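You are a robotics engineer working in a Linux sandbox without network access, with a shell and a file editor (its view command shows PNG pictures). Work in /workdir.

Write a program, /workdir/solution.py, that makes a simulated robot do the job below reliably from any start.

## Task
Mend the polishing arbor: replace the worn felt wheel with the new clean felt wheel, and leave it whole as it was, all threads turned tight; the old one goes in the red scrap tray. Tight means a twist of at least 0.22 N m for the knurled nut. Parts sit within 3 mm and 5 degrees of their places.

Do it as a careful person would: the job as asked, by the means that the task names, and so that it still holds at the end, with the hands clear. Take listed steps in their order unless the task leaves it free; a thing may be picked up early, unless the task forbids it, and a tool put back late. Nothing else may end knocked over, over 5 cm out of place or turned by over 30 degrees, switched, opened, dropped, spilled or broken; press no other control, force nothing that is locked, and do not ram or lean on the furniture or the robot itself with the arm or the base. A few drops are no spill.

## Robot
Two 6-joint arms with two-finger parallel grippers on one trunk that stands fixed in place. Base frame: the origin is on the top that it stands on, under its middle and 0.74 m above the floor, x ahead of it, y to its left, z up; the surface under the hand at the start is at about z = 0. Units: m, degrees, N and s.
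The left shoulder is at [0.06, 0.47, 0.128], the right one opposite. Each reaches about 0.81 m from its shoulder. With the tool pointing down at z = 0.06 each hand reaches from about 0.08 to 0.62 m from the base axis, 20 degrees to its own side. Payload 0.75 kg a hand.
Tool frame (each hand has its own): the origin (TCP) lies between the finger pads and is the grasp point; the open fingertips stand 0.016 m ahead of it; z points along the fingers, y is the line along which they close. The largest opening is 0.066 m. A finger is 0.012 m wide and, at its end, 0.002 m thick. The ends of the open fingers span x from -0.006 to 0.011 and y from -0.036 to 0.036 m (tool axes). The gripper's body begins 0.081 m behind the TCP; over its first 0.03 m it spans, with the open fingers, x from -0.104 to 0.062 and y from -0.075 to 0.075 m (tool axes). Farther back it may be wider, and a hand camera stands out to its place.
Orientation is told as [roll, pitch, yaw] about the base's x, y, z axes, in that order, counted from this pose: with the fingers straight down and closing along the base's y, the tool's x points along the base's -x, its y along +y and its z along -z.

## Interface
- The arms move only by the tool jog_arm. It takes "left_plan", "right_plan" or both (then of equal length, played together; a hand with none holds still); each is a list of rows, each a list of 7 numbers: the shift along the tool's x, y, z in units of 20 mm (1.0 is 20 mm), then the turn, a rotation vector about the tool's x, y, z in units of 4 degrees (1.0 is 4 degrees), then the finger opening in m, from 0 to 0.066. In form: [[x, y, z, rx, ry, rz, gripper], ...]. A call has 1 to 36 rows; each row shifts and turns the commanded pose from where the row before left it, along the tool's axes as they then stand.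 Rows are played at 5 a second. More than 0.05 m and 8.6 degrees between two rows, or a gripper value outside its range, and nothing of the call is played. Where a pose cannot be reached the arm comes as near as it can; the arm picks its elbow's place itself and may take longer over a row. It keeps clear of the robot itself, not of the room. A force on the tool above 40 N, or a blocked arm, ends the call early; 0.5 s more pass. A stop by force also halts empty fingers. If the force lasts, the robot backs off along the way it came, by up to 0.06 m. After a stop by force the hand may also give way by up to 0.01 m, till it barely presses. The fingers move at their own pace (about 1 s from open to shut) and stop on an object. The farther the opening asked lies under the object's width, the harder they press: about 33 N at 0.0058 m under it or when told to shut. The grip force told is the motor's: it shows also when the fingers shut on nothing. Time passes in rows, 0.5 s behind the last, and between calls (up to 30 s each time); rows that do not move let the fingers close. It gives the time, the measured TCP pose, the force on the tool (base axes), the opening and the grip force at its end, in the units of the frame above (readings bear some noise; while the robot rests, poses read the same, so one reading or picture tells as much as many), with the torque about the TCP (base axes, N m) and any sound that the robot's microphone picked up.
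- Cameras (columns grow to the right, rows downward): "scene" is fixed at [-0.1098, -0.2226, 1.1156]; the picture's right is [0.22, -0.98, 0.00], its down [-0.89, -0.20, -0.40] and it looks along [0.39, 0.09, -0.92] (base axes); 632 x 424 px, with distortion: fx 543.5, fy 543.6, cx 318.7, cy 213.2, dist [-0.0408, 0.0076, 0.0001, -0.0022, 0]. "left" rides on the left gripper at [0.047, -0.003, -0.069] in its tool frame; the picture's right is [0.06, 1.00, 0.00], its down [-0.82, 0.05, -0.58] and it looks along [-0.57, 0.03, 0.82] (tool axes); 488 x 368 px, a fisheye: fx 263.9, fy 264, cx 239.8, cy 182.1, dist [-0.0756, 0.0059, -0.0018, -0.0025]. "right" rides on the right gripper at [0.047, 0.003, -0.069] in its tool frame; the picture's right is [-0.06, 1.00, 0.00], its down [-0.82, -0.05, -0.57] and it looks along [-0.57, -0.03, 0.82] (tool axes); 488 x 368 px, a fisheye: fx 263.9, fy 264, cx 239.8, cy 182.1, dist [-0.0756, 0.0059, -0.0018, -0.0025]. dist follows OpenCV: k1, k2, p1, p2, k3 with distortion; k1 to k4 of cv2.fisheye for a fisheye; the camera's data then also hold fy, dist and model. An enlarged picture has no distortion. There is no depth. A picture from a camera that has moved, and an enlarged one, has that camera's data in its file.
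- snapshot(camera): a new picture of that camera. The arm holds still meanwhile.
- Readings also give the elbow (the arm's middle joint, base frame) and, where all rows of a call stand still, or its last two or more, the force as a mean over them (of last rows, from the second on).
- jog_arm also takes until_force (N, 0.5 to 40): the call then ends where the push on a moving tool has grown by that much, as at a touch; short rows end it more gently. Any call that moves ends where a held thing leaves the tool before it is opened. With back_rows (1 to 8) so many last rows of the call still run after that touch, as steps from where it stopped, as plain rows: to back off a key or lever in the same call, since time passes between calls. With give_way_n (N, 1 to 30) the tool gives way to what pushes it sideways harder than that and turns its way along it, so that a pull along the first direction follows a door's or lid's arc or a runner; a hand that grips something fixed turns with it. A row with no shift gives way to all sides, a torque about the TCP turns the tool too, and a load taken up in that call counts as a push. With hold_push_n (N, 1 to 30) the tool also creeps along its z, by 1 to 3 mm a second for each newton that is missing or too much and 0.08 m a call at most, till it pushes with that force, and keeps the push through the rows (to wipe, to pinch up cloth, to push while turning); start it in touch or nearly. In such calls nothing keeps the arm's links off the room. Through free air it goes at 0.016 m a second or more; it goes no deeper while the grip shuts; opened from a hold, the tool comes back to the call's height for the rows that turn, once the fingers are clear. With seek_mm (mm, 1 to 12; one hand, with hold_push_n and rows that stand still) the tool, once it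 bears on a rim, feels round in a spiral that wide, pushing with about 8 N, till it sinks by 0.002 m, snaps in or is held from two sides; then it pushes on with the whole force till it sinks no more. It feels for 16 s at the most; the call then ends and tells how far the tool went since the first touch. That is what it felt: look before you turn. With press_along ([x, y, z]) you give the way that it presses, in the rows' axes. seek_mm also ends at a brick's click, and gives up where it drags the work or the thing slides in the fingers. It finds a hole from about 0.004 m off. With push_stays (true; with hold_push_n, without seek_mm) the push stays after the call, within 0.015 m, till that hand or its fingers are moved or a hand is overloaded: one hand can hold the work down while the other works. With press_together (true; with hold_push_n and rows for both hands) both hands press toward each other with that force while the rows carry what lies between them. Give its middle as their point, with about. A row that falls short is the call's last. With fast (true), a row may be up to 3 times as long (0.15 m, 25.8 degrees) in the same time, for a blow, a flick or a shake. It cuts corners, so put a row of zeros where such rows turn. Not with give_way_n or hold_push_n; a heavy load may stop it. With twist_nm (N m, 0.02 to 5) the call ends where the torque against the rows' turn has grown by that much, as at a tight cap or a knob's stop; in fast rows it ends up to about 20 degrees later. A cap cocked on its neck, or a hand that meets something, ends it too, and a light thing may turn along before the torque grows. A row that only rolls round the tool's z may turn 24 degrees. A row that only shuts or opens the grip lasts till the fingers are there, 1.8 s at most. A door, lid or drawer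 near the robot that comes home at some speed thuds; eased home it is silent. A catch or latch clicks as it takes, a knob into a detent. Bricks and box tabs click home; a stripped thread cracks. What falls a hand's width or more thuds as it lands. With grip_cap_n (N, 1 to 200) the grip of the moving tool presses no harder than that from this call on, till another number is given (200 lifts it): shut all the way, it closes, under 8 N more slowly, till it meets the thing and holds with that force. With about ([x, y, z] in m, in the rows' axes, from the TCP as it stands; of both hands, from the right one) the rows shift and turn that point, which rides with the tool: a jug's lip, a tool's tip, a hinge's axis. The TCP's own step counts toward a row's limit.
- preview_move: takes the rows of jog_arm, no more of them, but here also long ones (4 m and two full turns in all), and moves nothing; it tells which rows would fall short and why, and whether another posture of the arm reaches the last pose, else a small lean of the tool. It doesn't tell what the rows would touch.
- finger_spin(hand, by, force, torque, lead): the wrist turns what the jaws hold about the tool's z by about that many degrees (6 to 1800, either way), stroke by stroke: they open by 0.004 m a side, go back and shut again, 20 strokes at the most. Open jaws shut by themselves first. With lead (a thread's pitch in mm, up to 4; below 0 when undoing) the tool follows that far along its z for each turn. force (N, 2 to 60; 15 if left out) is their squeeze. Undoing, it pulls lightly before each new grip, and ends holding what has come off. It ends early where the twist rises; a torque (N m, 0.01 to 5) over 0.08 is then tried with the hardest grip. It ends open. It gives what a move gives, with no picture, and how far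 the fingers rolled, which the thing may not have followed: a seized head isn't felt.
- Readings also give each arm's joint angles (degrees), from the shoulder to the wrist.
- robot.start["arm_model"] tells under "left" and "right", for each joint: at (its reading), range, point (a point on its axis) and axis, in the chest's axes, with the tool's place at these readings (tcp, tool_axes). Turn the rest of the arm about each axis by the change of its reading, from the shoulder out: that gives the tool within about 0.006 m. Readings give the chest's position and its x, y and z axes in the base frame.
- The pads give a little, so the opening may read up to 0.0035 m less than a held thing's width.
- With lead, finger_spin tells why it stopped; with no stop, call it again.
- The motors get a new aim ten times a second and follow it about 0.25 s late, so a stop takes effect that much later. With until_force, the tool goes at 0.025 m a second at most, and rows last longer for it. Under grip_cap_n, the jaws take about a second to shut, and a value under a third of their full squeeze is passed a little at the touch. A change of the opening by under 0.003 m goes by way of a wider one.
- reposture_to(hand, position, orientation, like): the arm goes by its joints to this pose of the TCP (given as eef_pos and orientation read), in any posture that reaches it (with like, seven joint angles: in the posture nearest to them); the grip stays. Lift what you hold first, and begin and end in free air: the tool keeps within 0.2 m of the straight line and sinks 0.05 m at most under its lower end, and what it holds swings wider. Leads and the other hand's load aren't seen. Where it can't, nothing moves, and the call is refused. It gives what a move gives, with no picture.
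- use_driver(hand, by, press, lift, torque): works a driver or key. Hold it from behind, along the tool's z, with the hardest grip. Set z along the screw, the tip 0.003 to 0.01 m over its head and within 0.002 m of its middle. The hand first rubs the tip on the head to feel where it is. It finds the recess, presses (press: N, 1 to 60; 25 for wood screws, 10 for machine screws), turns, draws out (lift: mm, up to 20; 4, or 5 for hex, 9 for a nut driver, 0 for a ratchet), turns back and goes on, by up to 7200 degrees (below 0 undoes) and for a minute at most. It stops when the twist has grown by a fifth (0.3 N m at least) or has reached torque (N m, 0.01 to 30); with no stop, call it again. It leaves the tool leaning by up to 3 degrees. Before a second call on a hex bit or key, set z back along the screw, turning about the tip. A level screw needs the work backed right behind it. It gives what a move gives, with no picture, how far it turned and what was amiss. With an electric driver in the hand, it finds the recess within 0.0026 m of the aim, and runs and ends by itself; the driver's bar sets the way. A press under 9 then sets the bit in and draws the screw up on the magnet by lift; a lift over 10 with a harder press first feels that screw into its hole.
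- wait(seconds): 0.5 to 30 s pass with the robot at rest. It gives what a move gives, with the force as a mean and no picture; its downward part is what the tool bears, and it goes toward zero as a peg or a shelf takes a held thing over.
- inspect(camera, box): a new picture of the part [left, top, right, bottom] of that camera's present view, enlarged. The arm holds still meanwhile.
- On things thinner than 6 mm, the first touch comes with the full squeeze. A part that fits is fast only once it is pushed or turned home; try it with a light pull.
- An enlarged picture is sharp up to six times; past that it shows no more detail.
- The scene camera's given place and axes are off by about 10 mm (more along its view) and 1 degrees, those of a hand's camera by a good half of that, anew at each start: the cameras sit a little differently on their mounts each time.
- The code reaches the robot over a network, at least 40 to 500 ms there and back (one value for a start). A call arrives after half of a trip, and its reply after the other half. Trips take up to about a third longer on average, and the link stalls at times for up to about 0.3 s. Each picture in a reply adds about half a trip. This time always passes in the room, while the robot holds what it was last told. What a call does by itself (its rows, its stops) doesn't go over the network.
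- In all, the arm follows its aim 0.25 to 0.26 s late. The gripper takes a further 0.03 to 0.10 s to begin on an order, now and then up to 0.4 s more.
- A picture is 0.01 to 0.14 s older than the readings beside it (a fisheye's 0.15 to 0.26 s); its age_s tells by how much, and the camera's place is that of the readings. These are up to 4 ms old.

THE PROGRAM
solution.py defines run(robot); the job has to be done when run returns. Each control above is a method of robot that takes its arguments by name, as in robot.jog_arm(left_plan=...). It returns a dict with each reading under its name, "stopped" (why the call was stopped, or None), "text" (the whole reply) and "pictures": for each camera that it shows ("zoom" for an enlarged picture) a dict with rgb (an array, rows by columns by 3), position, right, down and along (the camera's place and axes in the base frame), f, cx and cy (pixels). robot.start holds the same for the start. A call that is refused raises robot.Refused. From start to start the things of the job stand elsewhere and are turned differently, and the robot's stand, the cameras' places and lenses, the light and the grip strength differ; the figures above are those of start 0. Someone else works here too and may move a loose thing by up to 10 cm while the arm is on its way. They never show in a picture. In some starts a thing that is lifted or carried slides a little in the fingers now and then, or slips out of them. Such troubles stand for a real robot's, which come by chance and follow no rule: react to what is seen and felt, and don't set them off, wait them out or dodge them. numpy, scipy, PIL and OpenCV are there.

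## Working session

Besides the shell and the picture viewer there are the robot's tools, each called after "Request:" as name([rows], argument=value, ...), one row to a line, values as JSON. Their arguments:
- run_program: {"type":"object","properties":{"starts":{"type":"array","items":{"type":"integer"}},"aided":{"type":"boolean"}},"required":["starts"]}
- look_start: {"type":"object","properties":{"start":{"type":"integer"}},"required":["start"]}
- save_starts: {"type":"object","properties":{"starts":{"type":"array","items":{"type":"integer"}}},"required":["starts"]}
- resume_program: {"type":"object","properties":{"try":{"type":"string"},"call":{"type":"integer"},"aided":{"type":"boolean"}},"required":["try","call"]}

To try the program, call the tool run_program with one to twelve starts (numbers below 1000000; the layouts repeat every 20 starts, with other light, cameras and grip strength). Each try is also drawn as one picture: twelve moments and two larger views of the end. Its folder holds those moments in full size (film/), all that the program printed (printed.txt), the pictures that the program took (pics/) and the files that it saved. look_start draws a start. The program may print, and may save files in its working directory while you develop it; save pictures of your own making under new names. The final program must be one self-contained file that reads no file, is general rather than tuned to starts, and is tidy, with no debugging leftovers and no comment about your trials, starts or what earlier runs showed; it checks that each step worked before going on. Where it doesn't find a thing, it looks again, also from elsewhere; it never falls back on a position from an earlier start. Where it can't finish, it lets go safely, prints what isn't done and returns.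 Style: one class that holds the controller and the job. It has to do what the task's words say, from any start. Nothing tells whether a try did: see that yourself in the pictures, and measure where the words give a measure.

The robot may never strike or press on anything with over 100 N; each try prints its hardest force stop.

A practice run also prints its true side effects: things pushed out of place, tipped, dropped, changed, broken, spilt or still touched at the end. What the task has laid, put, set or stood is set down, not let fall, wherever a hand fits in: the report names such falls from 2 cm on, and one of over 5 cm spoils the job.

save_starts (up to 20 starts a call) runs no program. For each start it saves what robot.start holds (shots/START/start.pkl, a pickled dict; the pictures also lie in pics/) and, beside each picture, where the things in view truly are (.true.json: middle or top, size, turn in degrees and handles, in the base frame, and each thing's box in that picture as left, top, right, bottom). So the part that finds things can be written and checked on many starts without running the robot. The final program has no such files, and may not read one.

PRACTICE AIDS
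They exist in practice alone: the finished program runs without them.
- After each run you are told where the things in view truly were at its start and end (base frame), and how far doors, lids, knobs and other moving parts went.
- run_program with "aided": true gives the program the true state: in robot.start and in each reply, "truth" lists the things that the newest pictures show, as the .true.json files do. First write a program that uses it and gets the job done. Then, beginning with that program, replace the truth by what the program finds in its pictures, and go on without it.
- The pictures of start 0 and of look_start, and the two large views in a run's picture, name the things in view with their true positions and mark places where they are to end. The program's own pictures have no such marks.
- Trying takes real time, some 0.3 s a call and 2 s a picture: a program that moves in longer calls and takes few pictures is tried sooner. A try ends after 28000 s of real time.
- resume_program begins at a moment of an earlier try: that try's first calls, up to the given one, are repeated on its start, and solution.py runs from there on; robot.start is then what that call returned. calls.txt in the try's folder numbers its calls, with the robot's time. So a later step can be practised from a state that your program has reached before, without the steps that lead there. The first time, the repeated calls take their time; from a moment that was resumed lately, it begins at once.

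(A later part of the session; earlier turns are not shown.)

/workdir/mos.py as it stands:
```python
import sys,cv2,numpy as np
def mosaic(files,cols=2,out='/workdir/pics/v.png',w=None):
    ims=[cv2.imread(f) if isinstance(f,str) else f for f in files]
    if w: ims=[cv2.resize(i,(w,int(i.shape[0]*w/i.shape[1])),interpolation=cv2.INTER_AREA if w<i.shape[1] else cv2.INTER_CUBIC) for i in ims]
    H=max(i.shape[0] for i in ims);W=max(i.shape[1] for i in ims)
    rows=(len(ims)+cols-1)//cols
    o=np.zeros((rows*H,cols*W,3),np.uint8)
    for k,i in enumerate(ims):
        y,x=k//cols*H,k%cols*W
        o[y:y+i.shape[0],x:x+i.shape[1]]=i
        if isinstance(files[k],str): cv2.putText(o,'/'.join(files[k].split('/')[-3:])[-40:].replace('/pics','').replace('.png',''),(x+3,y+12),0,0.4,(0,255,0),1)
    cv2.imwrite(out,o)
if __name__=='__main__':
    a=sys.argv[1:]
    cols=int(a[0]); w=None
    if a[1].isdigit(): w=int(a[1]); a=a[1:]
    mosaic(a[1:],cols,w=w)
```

Request:
run_program(starts=[710028,820000,820001,820002,820003,820004,820005,820006,820007,820008,820009,820010])

```text
start 710028: the program ran to its end; ended at 548 s after 372 calls; force stops 0; side effects: none; picture: runs/091_start710028/film.png
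truly, at the start (base frame, m): clean felt wheel middle [0.356, 0.221, 0.022], turned -49.0 degrees; knurled nut middle [0.305, 0.02, 0.126], turned -90.0 degrees; worn felt wheel middle [0.305, 0.02, 0.095], turned -90.0 degrees; felt scrap top [0.31, -0.21, 0.004], turned -93.0 degrees; red scrap tray middle [0.31, -0.21, 0.015], turned -93.0 degrees; leaflet middle [0.599, 0.102, 0.133], turned -90.0 degrees
truly, at the end (base frame, m): clean felt wheel middle [0.305, 0.02, 0.095], turned -90.0 degrees; knurled nut middle [0.305, 0.02, 0.126], turned 133.0 degrees; worn felt wheel middle [0.311, -0.21, 0.026], turned -108.0 degrees; felt scrap top [0.311, -0.209, 0.004], turned -93.0 degrees; red scrap tray middle [0.311, -0.209, 0.015], turned -93.0 degrees; leaflet middle [0.599, 0.102, 0.133], turned -90.0 degrees
The nut is turned home with a twist of 0.52 N m.
Done: the clean wheel is on, its nut is tight, and the worn wheel is in the tray.

start 820000: the program ran to its end; ended at 441 s after 341 calls; force stops 0; side effects: none; picture: runs/091_start820000/film.png
truly, at the start (base frame, m): clean felt wheel middle [0.128, 0.16, 0.022], turned -9.0 degrees; knurled nut middle [0.305, 0.12, 0.126], turned -90.0 degrees; worn felt wheel middle [0.305, 0.12, 0.095], turned -90.0 degrees; felt scrap top [0.31, -0.11, 0.004], turned -93.0 degrees; red scrap tray middle [0.31, -0.11, 0.015], turned -93.0 degrees; leaflet middle [0.537, 0.221, 0.133], turned -86.0 degrees
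truly, at the end (base frame, m): clean felt wheel middle [0.305, 0.12, 0.095], turned 92.0 degrees; knurled nut middle [0.305, 0.12, 0.126], turned 147.0 degrees; worn felt wheel middle [0.314, -0.113, 0.026], turned -102.0 degrees; felt scrap top [0.31, -0.111, 0.004], turned -93.0 degrees; leaflet middle [0.537, 0.221, 0.133], turned -86.0 degrees; red scrap tray middle [0.31, -0.111, 0.015], turned -93.0 degrees
The nut is turned home with a twist of 0.50 N m.
Done: the clean wheel is on, its nut is tight, and the worn wheel is in the tray.

start 820001: the program ran to its end; ended at 595 s after 370 calls; force stops 0; side effects: none; picture: runs/091_start820001/film.png
truly, at the start (base frame, m): clean felt wheel middle [0.343, 0.282, 0.022], turned 26.0 degrees; knurled nut middle [0.255, 0.07, 0.126], turned -90.0 degrees; worn felt wheel middle [0.255, 0.07, 0.095], turned -90.0 degrees; felt scrap top [0.26, -0.16, 0.004], turned -93.0 degrees; leaflet middle [0.549, 0.107, 0.133], turned -89.0 degrees; red scrap tray middle [0.26, -0.16, 0.015], turned -93.0 degrees
truly, at the end (base frame, m): clean felt wheel middle [0.255, 0.07, 0.095], turned -90.0 degrees; knurled nut middle [0.255, 0.07, 0.126], turned 134.0 degrees; worn felt wheel middle [0.263, -0.157, 0.026], turned -102.0 degrees; felt scrap top [0.261, -0.159, 0.004], turned -93.0 degrees; red scrap tray middle [0.261, -0.159, 0.015], turned -93.0 degrees; leaflet middle [0.549, 0.107, 0.133], turned -89.0 degrees
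Setback: the clean wheel has to be taken another way.
The nut is turned home with a twist of 0.60 N m.
Done: the clean wheel is on, its nut is tight, and the worn wheel is in the tray.

start 820002: the program ran to its end; ended at 481 s after 369 calls; force stops 0; side effects: none; picture: runs/091_start820002/film.png
truly, at the start (base frame, m): clean felt wheel middle [0.218, 0.199, 0.022], turned -32.0 degrees; knurled nut middle [0.305, -0.03, 0.126], turned -90.0 degrees; worn felt wheel middle [0.305, -0.03, 0.095], turned -90.0 degrees; felt scrap top [0.31, -0.26, 0.004], turned -93.0 degrees; red scrap tray middle [0.31, -0.26, 0.015], turned -93.0 degrees; leaflet middle [0.578, -0.105, 0.133], turned -83.0 degrees
truly, at the end (base frame, m): clean felt wheel middle [0.305, -0.03, 0.095], turned -91.0 degrees; knurled nut middle [0.305, -0.03, 0.126], turned 143.0 degrees; worn felt wheel middle [0.31, -0.258, 0.026], turned -109.0 degrees; felt scrap top [0.31, -0.26, 0.004], turned -93.0 degrees; red scrap tray middle [0.31, -0.26, 0.015], turned -93.0 degrees; leaflet middle [0.578, -0.105, 0.133], turned -83.0 degrees
The nut is turned home with a twist of 0.47 N m.
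Done: the clean wheel is on, its nut is tight, and the worn wheel is in the tray.

start 820003: the program ran to its end; ended at 533 s after 364 calls; force stops 0; side effects: none; picture: runs/091_start820003/film.png
truly, at the start (base frame, m): clean felt wheel middle [0.392, 0.153, 0.022], turned -141.0 degrees; knurled nut middle [0.305, 0.02, 0.126], turned -90.0 degrees; worn felt wheel middle [0.305, 0.02, 0.095], turned -90.0 degrees; felt scrap top [0.31, -0.21, 0.004], turned -93.0 degrees; red scrap tray middle [0.31, -0.21, 0.015], turned -93.0 degrees; leaflet middle [0.603, -0.027, 0.133], turned -91.0 degrees
truly, at the end (base frame, m): clean felt wheel middle [0.305, 0.02, 0.095], turned -91.0 degrees; knurled nut middle [0.305, 0.02, 0.126], turned 167.0 degrees; worn felt wheel middle [0.312, -0.209, 0.026], turned -108.0 degrees; felt scrap top [0.31, -0.209, 0.004], turned -93.0 degrees; red scrap tray middle [0.31, -0.209, 0.015], turned -93.0 degrees
Setback: the nut slipped out of the fingers.
The nut is turned home with a twist of 0.45 N m.
Done: the clean wheel is on, its nut is tight, and the worn wheel is in the tray.

start 820004: the program ran to its end; ended at 591 s after 463 calls; force stops 0; side effects: none; picture: runs/091_start820004/film.png
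truly, at the start (base frame, m): clean felt wheel middle [0.318, 0.204, 0.022], turned -82.0 degrees; knurled nut middle [0.305, 0.02, 0.126], turned -90.0 degrees; worn felt wheel middle [0.305, 0.02, 0.095], turned -90.0 degrees; felt scrap top [0.31, -0.21, 0.004], turned -93.0 degrees; red scrap tray middle [0.31, -0.21, 0.015], turned -93.0 degrees; leaflet middle [0.567, 0.08, 0.133], turned -91.0 degrees
truly, at the end (base frame, m): clean felt wheel middle [0.305, 0.02, 0.095], turned -90.0 degrees; knurled nut middle [0.305, 0.02, 0.126], turned 141.0 degrees; worn felt wheel middle [0.312, -0.205, 0.026], turned -104.0 degrees; felt scrap top [0.312, -0.209, 0.004], turned -93.0 degrees; red scrap tray middle [0.312, -0.209, 0.015], turned -93.0 degrees; leaflet middle [0.567, 0.08, 0.133], turned -91.0 degrees
Setback: the nut slipped out of the fingers.
Setback: the clean wheel slipped out of the fingers.
Setback: the clean wheel slipped out of the fingers.
Setback: the nut does not sit square in the fingers.
The nut is turned home with a twist of 0.47 N m.
Done: the clean wheel is on, its nut is tight, and the worn wheel is in the tray.

start 820005: the program ran to its end; ended at 538 s after 383 calls; force stops 0; side effects: none; picture: runs/091_start820005/film.png
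truly, at the start (base frame, m): clean felt wheel middle [0.23, 0.154, 0.022], turned -129.0 degrees; knurled nut middle [0.205, -0.03, 0.126], turned -90.0 degrees; worn felt wheel middle [0.205, -0.03, 0.095], turned -90.0 degrees; felt scrap top [0.21, -0.26, 0.004], turned -93.0 degrees; leaflet middle [0.46, 0.096, 0.133], turned -80.0 degrees; red scrap tray middle [0.21, -0.26, 0.015], turned -93.0 degrees
truly, at the end (base frame, m): clean felt wheel middle [0.205, -0.03, 0.095], turned -90.0 degrees; knurled nut middle [0.205, -0.03, 0.126], turned 153.0 degrees; worn felt wheel middle [0.212, -0.261, 0.026], turned -107.0 degrees; felt scrap top [0.211, -0.259, 0.004], turned -93.0 degrees; red scrap tray middle [0.211, -0.259, 0.015], turned -93.0 degrees; leaflet middle [0.46, 0.096, 0.133], turned -80.0 degrees
The nut is turned home with a twist of 0.58 N m.
Done: the clean wheel is on, its nut is tight, and the worn wheel is in the tray.

start 820006: the program ran to its end; ended at 546 s after 394 calls; force stops 0; side effects: none; picture: runs/091_start820006/film.png
truly, at the start (base frame, m): clean felt wheel middle [0.35, 0.181, 0.022], turned 0.0 degrees; knurled nut middle [0.255, -0.03, 0.126], turned -90.0 degrees; worn felt wheel middle [0.255, -0.03, 0.095], turned -90.0 degrees; felt scrap top [0.26, -0.26, 0.004], turned -93.0 degrees; red scrap tray middle [0.26, -0.26, 0.015], turned -93.0 degrees; leaflet middle [0.542, 0.009, 0.133], turned -98.0 degrees
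truly, at the end (base frame, m): clean felt wheel middle [0.255, -0.03, 0.095], turned -90.0 degrees; knurled nut middle [0.255, -0.03, 0.126], turned 149.0 degrees; worn felt wheel middle [0.27, -0.262, 0.026], turned -156.0 degrees; felt scrap top [0.262, -0.261, 0.004], turned -93.0 degrees; red scrap tray middle [0.262, -0.261, 0.015], turned -93.0 degrees
Setback: the worn wheel slipped out of the fingers.
The nut is turned home with a twist of 0.56 N m.
Done: the clean wheel is on, its nut is tight, and the worn wheel is in the tray.

start 820007: the program ran to its end; ended at 499 s after 351 calls; force stops 0; side effects: none; picture: runs/091_start820007/film.png
truly, at the start (base frame, m): clean felt wheel middle [0.156, 0.314, 0.022], turned 44.0 degrees; knurled nut middle [0.255, 0.07, 0.126], turned -90.0 degrees; worn felt wheel middle [0.255, 0.07, 0.095], turned -90.0 degrees; felt scrap top [0.26, -0.16, 0.004], turned -93.0 degrees; leaflet middle [0.441, 0.186, 0.133], turned -94.0 degrees; red scrap tray middle [0.26, -0.16, 0.015], turned -93.0 degrees
truly, at the end (base frame, m): clean felt wheel middle [0.255, 0.07, 0.095], turned 90.0 degrees; knurled nut middle [0.255, 0.07, 0.126], turned 138.0 degrees; worn felt wheel middle [0.261, -0.158, 0.026], turned -103.0 degrees; felt scrap top [0.26, -0.159, 0.004], turned -93.0 degrees; leaflet middle [0.441, 0.186, 0.133], turned -94.0 degrees; red scrap tray middle [0.26, -0.159, 0.015], turned -93.0 degrees
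The nut is turned home with a twist of 0.58 N m.
Done: the clean wheel is on, its nut is tight, and the worn wheel is in the tray.

start 820008: the program ran to its end; ended at 400 s after 333 calls; force stops 0; side effects: felt nut on the floor; picture: runs/091_start820008/film.png
truly, at the start (base frame, m): clean felt wheel middle [0.356, 0.221, 0.022], turned -49.0 degrees; knurled nut middle [0.305, 0.02, 0.126], turned -90.0 degrees; worn felt wheel middle [0.305, 0.02, 0.095], turned -90.0 degrees; felt scrap top [0.31, -0.21, 0.004], turned -93.0 degrees; red scrap tray middle [0.31, -0.21, 0.015], turned -93.0 degrees; leaflet middle [0.599, 0.102, 0.133], turned -90.0 degrees
truly, at the end (base frame, m): clean felt wheel middle [0.356, 0.221, 0.022], turned -49.0 degrees; knurled nut middle [0.775, 0.225, -0.719], turned -71.0 degrees; worn felt wheel middle [0.305, 0.02, 0.095], turned -90.0 degrees; felt scrap top [0.31, -0.21, 0.004], turned -93.0 degrees; red scrap tray middle [0.31, -0.21, 0.015], turned -93.0 degrees; leaflet middle [0.599, 0.102, 0.133], turned -90.0 degrees
Setback: the nut slipped out of the fingers.
Stopped: the nut is nowhere to be seen. Not done: take off the nut; put the worn wheel in the tray; mount the clean wheel; put on the nut and tighten it.
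While clearing the hands: the nut is nowhere to be seen.

start 820009: the program ran to its end; ended at 808 s after 548 calls; force stops 0; side effects: none; picture: runs/091_start820009/film.png
truly, at the start (base frame, m): clean felt wheel middle [0.338, 0.172, 0.022], turned -17.0 degrees; knurled nut middle [0.305, 0.02, 0.126], turned -90.0 degrees; worn felt wheel middle [0.305, 0.02, 0.095], turned -90.0 degrees; felt scrap top [0.31, -0.21, 0.004], turned -93.0 degrees; red scrap tray middle [0.31, -0.21, 0.015], turned -93.0 degrees; leaflet middle [0.559, 0.044, 0.133], turned -87.0 degrees
truly, at the end (base frame, m): clean felt wheel middle [0.305, 0.02, 0.095], turned -91.0 degrees; knurled nut middle [0.305, 0.02, 0.126], turned -130.0 degrees; worn felt wheel middle [0.312, -0.207, 0.026], turned -106.0 degrees; felt scrap top [0.311, -0.209, 0.004], turned -93.0 degrees; red scrap tray middle [0.311, -0.209, 0.015], turned -93.0 degrees
Setback: the nut slipped out of the fingers.
Setback: the nut slipped out of the fingers.
Setback: the clean wheel slipped out of the fingers.
Setback: the clean wheel slipped out of the fingers.
Setback: the nut does not sit square in the fingers.
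Setback: the nut does not sit square in the fingers.
The nut is turned home with a twist of 0.44 N m.
Done: the clean wheel is on, its nut is tight, and the worn wheel is in the tray.

start 820010: the program ran to its end; ended at 474 s after 342 calls; force stops 0; side effects: none; picture: runs/091_start820010/film.png
truly, at the start (base frame, m): clean felt wheel middle [0.282, 0.21, 0.022], turned 117.0 degrees; knurled nut middle [0.255, -0.03, 0.126], turned -90.0 degrees; worn felt wheel middle [0.255, -0.03, 0.095], turned -90.0 degrees; felt scrap top [0.26, -0.26, 0.004], turned -93.0 degrees; red scrap tray middle [0.26, -0.26, 0.015], turned -93.0 degrees; leaflet middle [0.555, 0.012, 0.133], turned -84.0 degrees
truly, at the end (base frame, m): clean felt wheel middle [0.255, -0.03, 0.095], turned 89.0 degrees; knurled nut middle [0.255, -0.03, 0.126], turned 139.0 degrees; worn felt wheel middle [0.262, -0.26, 0.026], turned -110.0 degrees; felt scrap top [0.26, -0.26, 0.004], turned -93.0 degrees; red scrap tray middle [0.26, -0.26, 0.015], turned -93.0 degrees
The nut is turned home with a twist of 0.49 N m.
Done: the clean wheel is on, its nut is tight, and the worn wheel is in the tray.
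```

```bash
cd /workdir && cp solution.py final_091.py && rm -rf dev_good9 && mkdir dev_good9 && cp dev/p*.py dev_good9/ && sed -n 40,135p runs/091_start820008/calls.txt | cut -c1-160 | paste - - - ; ls runs/091_start820008/pics | grep png | tr '\n' ' '; sed -n 998,1282p solution.py
```

```text
40 55.7 s jog_arm	41 56.9 s wait	42 57.1 s inspect
43 58.3 s jog_arm	44 59.2 s jog_arm	45 61.0 s jog_arm
46 64.5 s jog_arm	47 66.0 s jog_arm	48 69.2 s jog_arm
49 70.4 s wait	50 70.6 s inspect	51 71.9 s jog_arm
52 72.8 s jog_arm	53 74.3 s jog_arm	54 77.8 s jog_arm
55 79.3 s jog_arm	56 82.8 s jog_arm	57 84.0 s wait
58 84.2 s inspect	59 85.5 s jog_arm	60 86.4 s jog_arm
61 87.9 s jog_arm	62 91.4 s jog_arm	63 93.0 s jog_arm
64 96.2 s jog_arm	65 97.4 s wait	66 97.7 s inspect
67 98.9 s jog_arm	68 99.8 s jog_arm	69 100.7 s jog_arm
70 101.6 s jog_arm	71 102.6 s jog_arm	72 104.3 s jog_arm
73 107.8 s jog_arm	74 108.8 s jog_arm	75 109.7 s jog_arm
76 110.6 s jog_arm	77 112.1 s jog_arm	78 115.4 s jog_arm
79 116.6 s wait	80 116.8 s inspect	81 118.0 s jog_arm
82 118.9 s jog_arm	83 119.8 s jog_arm	84 120.7 s jog_arm
85 122.2 s jog_arm	86 125.7 s jog_arm	87 126.6 s jog_arm
88 127.5 s jog_arm	89 128.4 s jog_arm	90 129.9 s jog_arm
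91 133.2 s jog_arm	92 134.4 s wait	93 134.6 s inspect
94 135.8 s jog_arm	95 137.6 s jog_arm	96 141.1 s jog_arm
97 141.9 s jog_arm	98 143.3 s jog_arm	99 145.4 s jog_arm
100 146.6 s jog_arm	101 148.9 s jog_arm	102 149.8 s jog_arm
103 151.9 s jog_arm	104 153.6 s jog_arm	105 154.8 s wait
106 155.1 s inspect	107 155.6 s inspect	108 156.6 s inspect
109 157.1 s inspect	110 157.6 s inspect	111 159.0 s jog_arm
112 160.2 s wait	113 160.3 s inspect	114 161.0 s inspect
115 161.4 s inspect	116 162.4 s inspect	117 162.9 s inspect
118 163.4 s inspect	119 167.4 s jog_arm	120 168.6 s wait
121 168.8 s inspect	122 169.2 s inspect	123 169.6 s inspect
124 170.1 s inspect	125 170.4 s inspect	126 170.8 s inspect
127 171.2 s inspect	128 174.1 s jog_arm	129 175.3 s wait
130 175.5 s inspect	131 175.9 s inspect	132 176.4 s inspect
133 176.9 s inspect	134 178.0 s inspect	135 178.5 s inspect
000_left.png 000_right.png 000_scene.png 005_zoom.png 006_zoom.png 007_zoom.png 008_zoom.png 009_zoom.png 010_zoom.png 011_zoom.png 012_zoom.png 013_zoom.png 018_zoom.png 022_zoom.png 026_zoom.png 031_zoom.png 041_zoom.png 051_zoom.png 061_zoom.png 072_zoom.png 082_zoom.png 100_zoom.png 115_zoom.png 130_zoom.png 131_zoom.png 132_zoom.png 133_zoom.png 135_zoom.png 138_zoom.png 139_zoom.png 140_zoom.png 141_zoom.png 142_zoom.png 143_zoom.png 147_zoom.png 148_zoom.png 149_zoom.png 150_zoom.png 151_zoom.png 152_zoom.png 153_zoom.png 156_zoom.png 157_zoom.png 158_zoom.png 160_zoom.png 161_zoom.png 162_zoom.png 163_zoom.png 166_zoom.png 167_zoom.png 168_zoom.png 169_zoom.png 170_zoom.png 171_zoom.png 175_zoom.png 176_zoom.png 177_zoom.png 178_zoom.png 179_zoom.png 183_zoom.png 184_zoom.png 185_zoom.png 186_zoom.png 189_zoom.png 190_zoom.png 191_zoom.png 192_zoom.png 196_zoom.png 197_zoom.png 198_zoom.png 199_zoom.png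 203_zoom.png 205_zoom.png 206_zoom.png 207_zoom.png 210_zoom.png 211_zoom.png 212_zoom.png 213_zoom.png 214_zoom.png 218_zoom.png 219_zoom.png 220_zoom.png 221_zoom.png 224_zoom.png 225_zoom.png 226_zoom.png 227_zoom.png 228_zoom.png 232_zoom.png 233_zoom.png 234_zoom.png 235_zoom.png 238_zoom.png 239_zoom.png 240_zoom.png 241_zoom.png 243_zoom.png 246_zoom.png 247_zoom.png 248_zoom.png 249_zoom.png 250_zoom.png 251_zoom.png 256_zoom.png 257_zoom.png 258_zoom.png 260_zoom.png 261_zoom.png 262_zoom.png 265_zoom.png 266_zoom.png 267_zoom.png 268_zoom.png 269_zoom.png 272_zoom.png 273_zoom.png 274_zoom.png 275_zoom.png 276_zoom.png 277_zoom.png 278_zoom.png 282_zoom.png 283_zoom.png 284_zoom.png 285_zoom.png 286_zoom.png 287_zoom.png 290_zoom.png 291_zoom.png 292_zoom.png 293_zoom.png 294_zoom.png 298_zoom.png 299_zoom.png 300_zoom.png 301_zoom.png 302_zoom.png 305_zoom.png 306_zoom.png 307_zoom.png 308_zoom.png 309_zoom.png 312_zoom.png 313_zoom.png 314_zoom.png 316_zoom.png 319_zoom.png 320_zoom.png 321_zoom.png 322_zoom.png 327_zoom.png 328_zoom.png 329_zoom.png 330_zoom.png 333_zoom.png 334_zoom.png 335_zoom.png 336_zoom.png 337_zoom.png 340_zoom.png 341_zoom.png 342_zoom.png 343_zoom.png 347_zoom.png 348_zoom.png 349_zoom.png 350_zoom.png 351_zoom.png 354_zoom.png 355_zoom.png 356_zoom.png 357_zoom.png 360_zoom.png 361_zoom.png 362_zoom.png 364_zoom.png 365_zoom.png 368_zoom.png 369_zoom.png 370_zoom.png 371_zoom.png 372_zoom.png 373_zoom.png 374_zoom.png         """Bare places on the bench for a hand's load, clear of the work and in easy reach, the best first."""
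        arbor, load, lean = self.places["arbor"][:3, 3], self.arms[hand].load, self.placing_lean(hand)
        keep_off = [(np.zeros(3), 0.2), (arbor, 0.22)] + [(T[:3, 3], 0.18) for T in self.places.values()]
        sizes = {name: abs(points_of(self.thing(name).shape)[:, :2]).max() for name in (load, *self.places)}
        taker, spots = self.nut_hand() if load == "nut" else hand, []
        for x, y in product(np.arange(0.04, arbor[0] + 0.03, 0.02), np.arange(-0.4, 0.41, 0.02)):
            p = np.array([x, y, 0])
            if (0.26 + 0.08 * np.sin(lean) < self.bearing(hand, p)[1] < 0.45
                    and all(norm(p[:2] - q) > 0.025 for q in self.bad_spots)):
                handy = self.in_the_open(hand, load, pose(p), 0.01)
                crowding = max(max(room - norm((p - q)[:2]), 0) for q, room in keep_off)
                overlap = max(0, *(sizes[load] + sizes[name] + 0.01 - norm(p[:2] - T[:2, 3])
                                   for name, T in self.places.items()))
                too_far = max(self.bearing(taker, p)[1] - 0.6, 0)
                merit = (5 * handy + bareness(self.bench, p) - 10 * crowding - 300 * overlap - 20 * too_far
                         - norm(p - arbor))
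                spots.append((self.suits(hand, self.placing_pose(hand, p), 0.01), merit, x, y))
        spots.sort(reverse=True)
        return [np.array([x, y, 0]) for suitable, _, x, y in spots if suitable == spots[0][0]]

    # ------------------------------------------------------------ handling

    def grasp_pose(self, name, axes, T=None):
        """The tool's pose for holding a thing that stands at T; axes are for one that stands level."""
        T = self.places[name] if T is None else T
        if name == "nut" and askew(T):  # it is taken about its knurl, and stays askew in the fingers
            T = pose(apply(T, UP * (KNURL / 2 if self.upturned else NUT_HEIGHT - KNURL / 2)) - 0.012 * UP)
        tips = np.array([[-0.003, 0, TIP], [0.009, 0, TIP]]) @ axes.T
        pad = axes @ self.thing(name).centre
        return (pose(T[:3, 3], T[:3, :3] @ levelled(T)[:3, :3].T)
                @ pose([-pad[0], -pad[1], self.thing(name).floor - tips[:, 2].min()], axes))

    def grasp_merit(self, name, axes):
        """The fingers' room at a grasp, less a penalty if they would not close across the thing."""
        T = self.grasp_pose(name, axes)
        return min(self.room(name, T), ROOM) - 0.1 * max(abs(T[:3, 1] @ self.places[name][:3, 2]) - 0.1, 0)

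    def in_the_open(self, hand, name, T, spare=0.0):
        """Whether a hand can take a thing that stands at T from straight above, with room to spare."""
        above = self.grasp_pose(name, self.facing(hand, T[:3, 3]), T)
        return (norm((T - self.places["tray"])[:2, 3]) > 0.1 and self.suits(hand, above, 0.01 - spare)
                and self.room(name, above) >= ROOM + spare)

    def placing_lean(self, hand):
        """The lean, within what the hand can do, at which its load lies flattest."""
        x, _, z = self.arms[hand].held[:3, 2]
        return np.clip(wrap(np.arctan2(-x, -z) - rad(15), np.pi) + rad(15), rad(-15), LEANS[-1])

    def placing_pose(self, hand, position):
        """The tool's pose for standing its load at a position, swung round as far as it has to be."""
        arm, poses = self.arms[hand], []
        for swing in SWINGS:
            axes = yawed(swing) @ self.facing(hand, position, self.placing_lean(hand))
            points = apply(arm.held, points_of(self.thing(arm.load).shape)) @ axes.T
            poses.append(pose(position - np.r_[points[:, :2].mean(axis=0), points[:, 2].min()], axes))
        return next((T for T in poses if self.suits(hand, T, 0.01)), poses[0])

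    def approach(self, hand, name, goal, heights):
        """Come down on goal(), a pose by a thing, looking at the thing from each of these heights."""
        self.park(OTHER[hand])
        stage = 0
        for _ in range(10):
            aim = goal()
            for extra in (0, 0.04):
                self.travel(hand, raised(aim, heights[stage] + extra))
                if self.observe(hand, name):
                    stage = stage + 1 if norm((goal() - aim)[:3, 3]) < 0.02 else 0
                    break
            else:
                if name == "arbor":
                    if "nut" in self.stack and "nut" in self.places:  # it may have shifted on the stud
                        self.observe(hand, "nut")
                    self.arms[hand].error = np.zeros(6)
                    raise Setback("the hand's camera does not show the arbor")
                self.search(name)
                stage = 0
            if stage == len(heights):
                return
        raise Setback(f"the hand could not be brought to the {name}")

    def take_hold(self, hand, name):
        arm = self.arms[hand]
        arm.load = name
        if abs(self.grip(hand, 0) - self.thing(name).width) > 0.004:
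            raise Setback(f"the fingers did not shut on the {name}")
        arm.held = inv(self.tool(hand)) @ self.places[name]

    def check_hold(self, hand):
        """See how the load really sits in the fingers.  Returns whether it could be made out."""
        arm = self.arms[hand]
        seen = self.examine(hand, arm.load, self.tool(hand) @ arm.held)
        if seen is not None:
            arm.held = inv(self.tool(hand)) @ seen
        return seen is not None

    def pick(self, hand, name, axes):
        """Take a thing up, with the tool in axes()."""
        thing, merit = self.thing(name), self.grasp_merit(name, axes())

        def goal():
            T = self.grasp_pose(name, axes())
            if not self.suits(hand, T, 0.015) or self.grasp_merit(name, axes()) < merit - 0.008:
                raise Setback(f"the {name} has to be taken another way")
            return T

        self.grip(hand, min(thing.opening, OPEN if merit > 0.6 * ROOM else thing.width + 0.014))
        last = 0.02 if name in self.hub_down else 0  # a finger that enters the bore hides it
        self.approach(hand, name, goal, (0.07, 0.03, last))
        grasp = goal()
        if any(self.settle(hand, raised(grasp, height)) for height in np.arange(last, -0.001, -0.005)):
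            raise Setback(f"the fingers do not get round the {name}")
        self.take_hold(hand, name)
        self.note(name, None)
        if self.move(hand, raised(grasp, 0.07), 0.035, free=False):
            raise Setback(f"the {name} does not lift")

    def take_up(self, name, favoured=None):
        """Take a thing up in the way that gets at it best.  Returns the hand that has it."""
        hand, axes = self.posture(
            name, self.places[name][:3, 3], lambda _, axes: [self.grasp_pose(name, axes)],
            lambda hand, axes: self.grasp_merit(name, axes) - 0.003 * (favoured == OTHER[hand]))
        self.pick(hand, name, lambda: axes)
        return hand

    def hand_over(self, name):
        """Right a wheel that lies hub down: one hand holds it out sideways, the other takes the hub."""
        giver = self.take_up(name)
        taker, upright = OTHER[giver], THINGS[name]
        level = {hand: tool_axes(-np.sign(arm.points[1, 1]) * np.pi / 2, np.pi / 2)
                 for hand, arm in self.arms.items()}

        def before_hub(distance):
            return pose(apply(wheel, UP * (upright.floor + TIP + distance)),
                        turn(np.cross(wheel[:3, 2], level[taker][:, 2])) @ level[taker])

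        self.park(giver)
        self.travel(giver, pose(MEETING, level[giver]))
        wheel = self.tool(giver) @ self.arms[giver].held @ FLIP
        self.grip(taker, OPEN)
        try:
            for distance in (0.1, 0.05, 0.02, 0.02, 0):
                self.settle(taker, before_hub(distance), 0.002, 0.1)
                view = self.look(taker)
                view.camera = inv(wheel) @ view.camera  # as if the wheel stood on the bench
                fits = [register(view, HELD_OUT_WHEEL, T, (0.02, 0.1, 0.1))
                        for T in candidates(view, HELD_OUT_WHEEL, np.eye(4), "hub")]
                if not fits or not convincing(view, best_of(fits)):
                    raise Setback(f"the {name} cannot be made out in the other hand")
                wheel = wheel @ best_of(fits).pose
            self.settle(taker, before_hub(0), 0.001)
            if abs(self.grip(taker, 0) - upright.width) > 0.004:
                raise Setback(f"the other hand does not get hold of the {name}")
        except Setback:
            self.grip(taker, OPEN)
            self.move(taker, before_hub(0.1))
            self.park(taker)
            raise
        self.arms[taker].load, self.arms[taker].held = name, inv(self.tool(taker)) @ wheel
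        self.let_go(giver)
        self.arms[giver].load = None
        self.hub_down.remove(name)
        self.move(giver, self.tool(giver) @ pose(-0.06 * UP))
        self.park(giver)
        self.park(taker)
        self.put_aside(taker)

    def lower(self, hand, goal, push, clearance=0.008):
        """Come down in steps towards a pose, until the load bears with this force or stalls.

        Down to clearance over that pose, the load is taken to touch nothing.
        """
        heights = [(self.tool(hand) - goal)[2, 3]]
        for height in np.arange(heights[0] - 0.003, -0.025, -0.003):
            stopped = self.move(hand, raised(goal, height), free=height > clearance)
            heights.append((self.tool(hand) - goal)[2, 3])
            stalled = len(heights) > 3 and heights[-3] - heights[-1] < 0.0012
            if stopped or self.push(hand) > (5 if stalled else push):
                return
        raise Setback("nothing bears the load")

    def let_go(self, hand):
        """Stop pressing, and open the fingers."""
        self.arms[hand].held = None
        self.move(hand, self.tool(hand), free=False)
        self.grip(hand, self.thing(self.arms[hand].load).opening)

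    def release(self, hand):
        """Let go, lift the fingers clear and look where the thing is."""
        self.let_go(hand)
        self.move(hand, raised(self.tool(hand), 0.04), 0.06)
        self.locate(hand)

    def set_down(self, hand, position):
        """Stand the load at a position, letting go only once it bears."""
        arm = self.arms[hand]
        self.check_hold(hand)
        goal = self.placing_pose(hand, position)
        self.travel(hand, raised(goal, 0.015))
        self.lower(hand, goal, 9)
        self.note(arm.load, self.tool(hand) @ arm.held)
        self.release(hand)

    def put_aside(self, hand, spots=None):
        """Set the load down on a bare place on the bench, or the barest that there is."""
        spots, seen = spots or self.free_spots(hand), []
        while spots and len(seen) < 4 and max(seen, default=[0])[0] < 0.8:
            spot = spots[0]
            self.travel(hand, raised(self.placing_pose(hand, spot), 0.07))
            seen.append((bareness(self.look_past(hand, "bench"), spot, doubt=1), *spot))
            spots = [p for p in spots if norm(p - spot) > 0.1]
        self.set_down(hand, np.array(max(seen)[1:]))

    # ------------------------------------------------------------ the nut

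    def nut_hand(self):
        return min(HANDS, key=lambda hand: self.bearing(hand, self.places["arbor"][:3, 3])[1])

    def rise(self):
        """How far over its seat the nut is on the stud."""
        return self.stack["nut"] - NUT_SEAT

    def over_nut(self, hand, roll, T=None):
        """The upright tool's pose for holding the nut at T, with the wrist at this roll."""
        position = (self.places["nut"] if T is None else T)[:3, 3]
        return pose(position + UP * (THINGS["nut"].floor + TIP), yawed(roll) @ self.facing(hand, position))

    def grip_nut(self, hand, roll):
        """Open, wind the wrist to this roll, and grip the nut on the stud."""
        self.arms[hand].held = None
        self.grip(hand, 0.055)
        self.roll(hand, roll - self.wrist_roll(hand))
        self.observe(hand, "nut")
        if "nut" not in self.stack:
            raise Setback("the nut has come off the stud")
        self.settle(hand, self.over_nut(hand, self.wrist_roll(hand)), 0.0008)
        self.take_hold(hand, "nut")

    def turn_nut(self, hand, way, lift=0.0, **options):
        """One stroke up (1) or down (-1) the thread.  Returns why it stopped early, if it did."""
        travel = np.clip(way * LEAD, -max(self.rise(), 0), LEAD)
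        stopped = self.roll(hand, way * STROKE, travel + lift, **options)
        self.note("nut", raised(self.places["nut"], 0 if stopped else travel))
        return stopped

    def lifts_off(self, hand):
        """Try the nut with a light pull."""
        here = self.tool(hand)
        for height in (0.008, 0.012, 0.016):
            self.move(hand, raised(here, height), free=False)
            if self.push(hand) < -13:
                break
            if (self.tool(hand) - here)[2, 3] > 0.005:
                self.note("nut", None)
                return True
        self.move(hand, here, free=False)
        return False

    def unscrew_nut(self, hand):
        """Turn the nut up the thread, stroke by stroke, and lift it off."""
        self.approach(hand, "arbor", lambda: self.over_nut(hand, 0), (0.03, 0))
        for _ in range(14):
            self.grip_nut(hand, -STROKE / 2)
            ending = self.rise() + LEAD > THREAD - 0.002
            self.turn_nut(hand, 1, 0.004 * ending)
            if ending and self.lifts_off(hand):
                self.move(hand, raised(self.tool(hand), 0.025), 0.05)
                self.roll(hand, -self.wrist_roll(hand))
                return
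        raise Trouble("the nut does not come off")

    def turn_over(self, hand):
        """Right the upturned nut: stand it on its rim with a lean of the hand, then tip it over."""
        def astray():
            return norm((self.places["nut"][:3, 3] - spot)[:2]) > 0.04 or askew(self.places["nut"])

        def grasp():
            if astray():
                raise Setback("the nut does not lie as it was put")
            return self.grasp_pose("nut", tool_axes(np.pi, rad(-36)))

        # The leaning hand needs the open bench between the shoulder and the trunk.
        spot, leant = self.arms[hand].points[1] * [0, 0.45, 0], tool_axes(np.pi, rad(50))
        if astray():
            self.put_aside(self.take_up("nut", hand), [spot])
        self.approach(hand, "nut", grasp, (0.05, 0.02, 0))
```

View /workdir/runs/091_start820008/film.png

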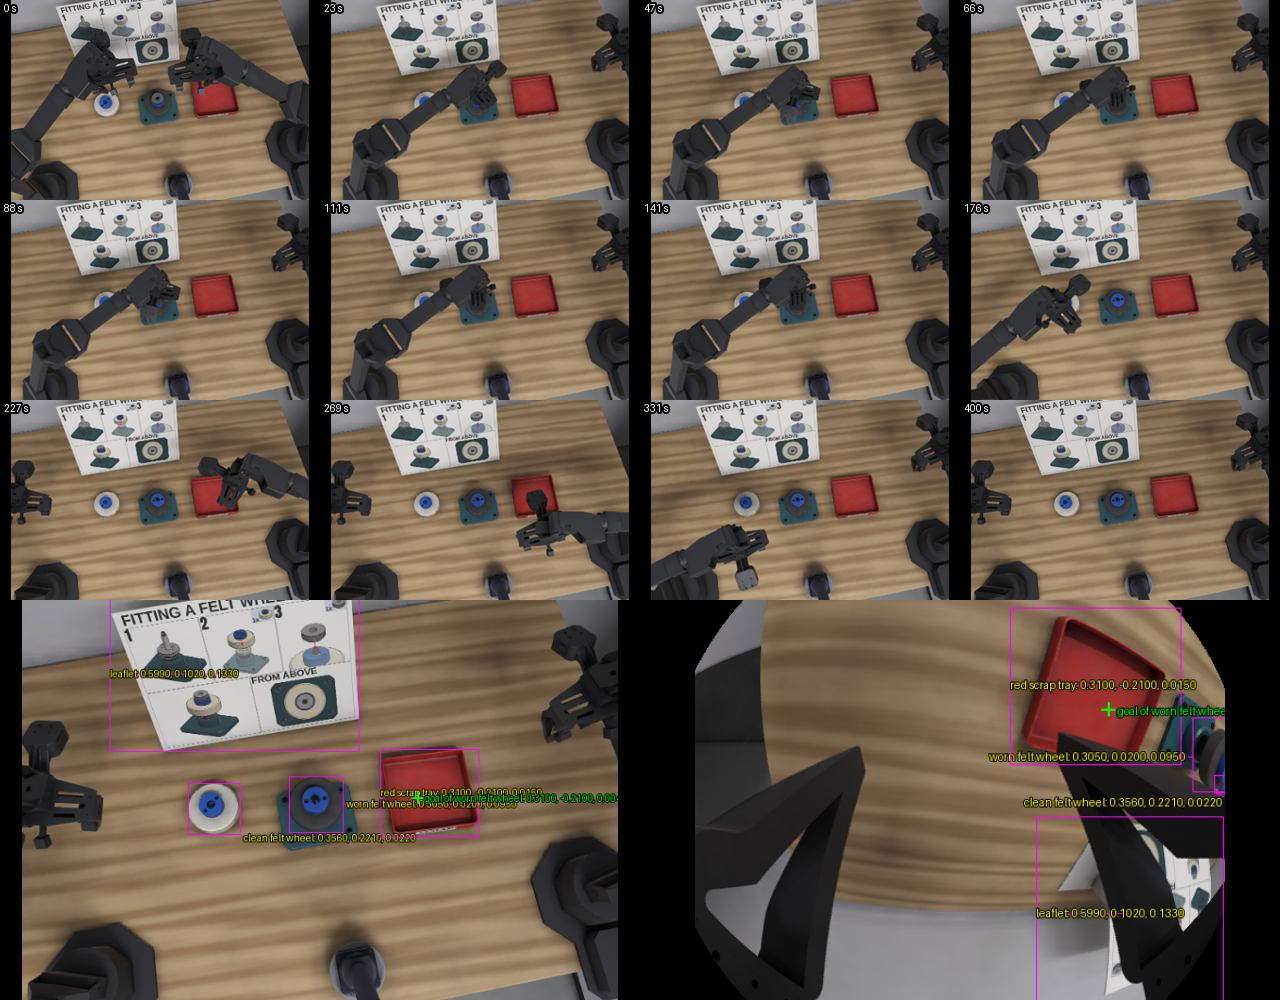

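```bash
cd /workdir && D=runs/091_start820008/pics; python3 mos.py 4 380 $D/115_zoom.png $D/130_zoom.png $D/138_zoom.png $D/147_zoom.png; cat $D/130_zoom.json
```

```text
{"position": [0.177, 0.1579, 0.3068], "right": [0.9373, 0.3424, 0.0656], "down": [0.2587, -0.8092, 0.5275], "along": [0.2337, -0.4774, -0.847], "f": 1610.0, "cx": 285.2, "cy": 1044.2, "age_s": 0.167}
```

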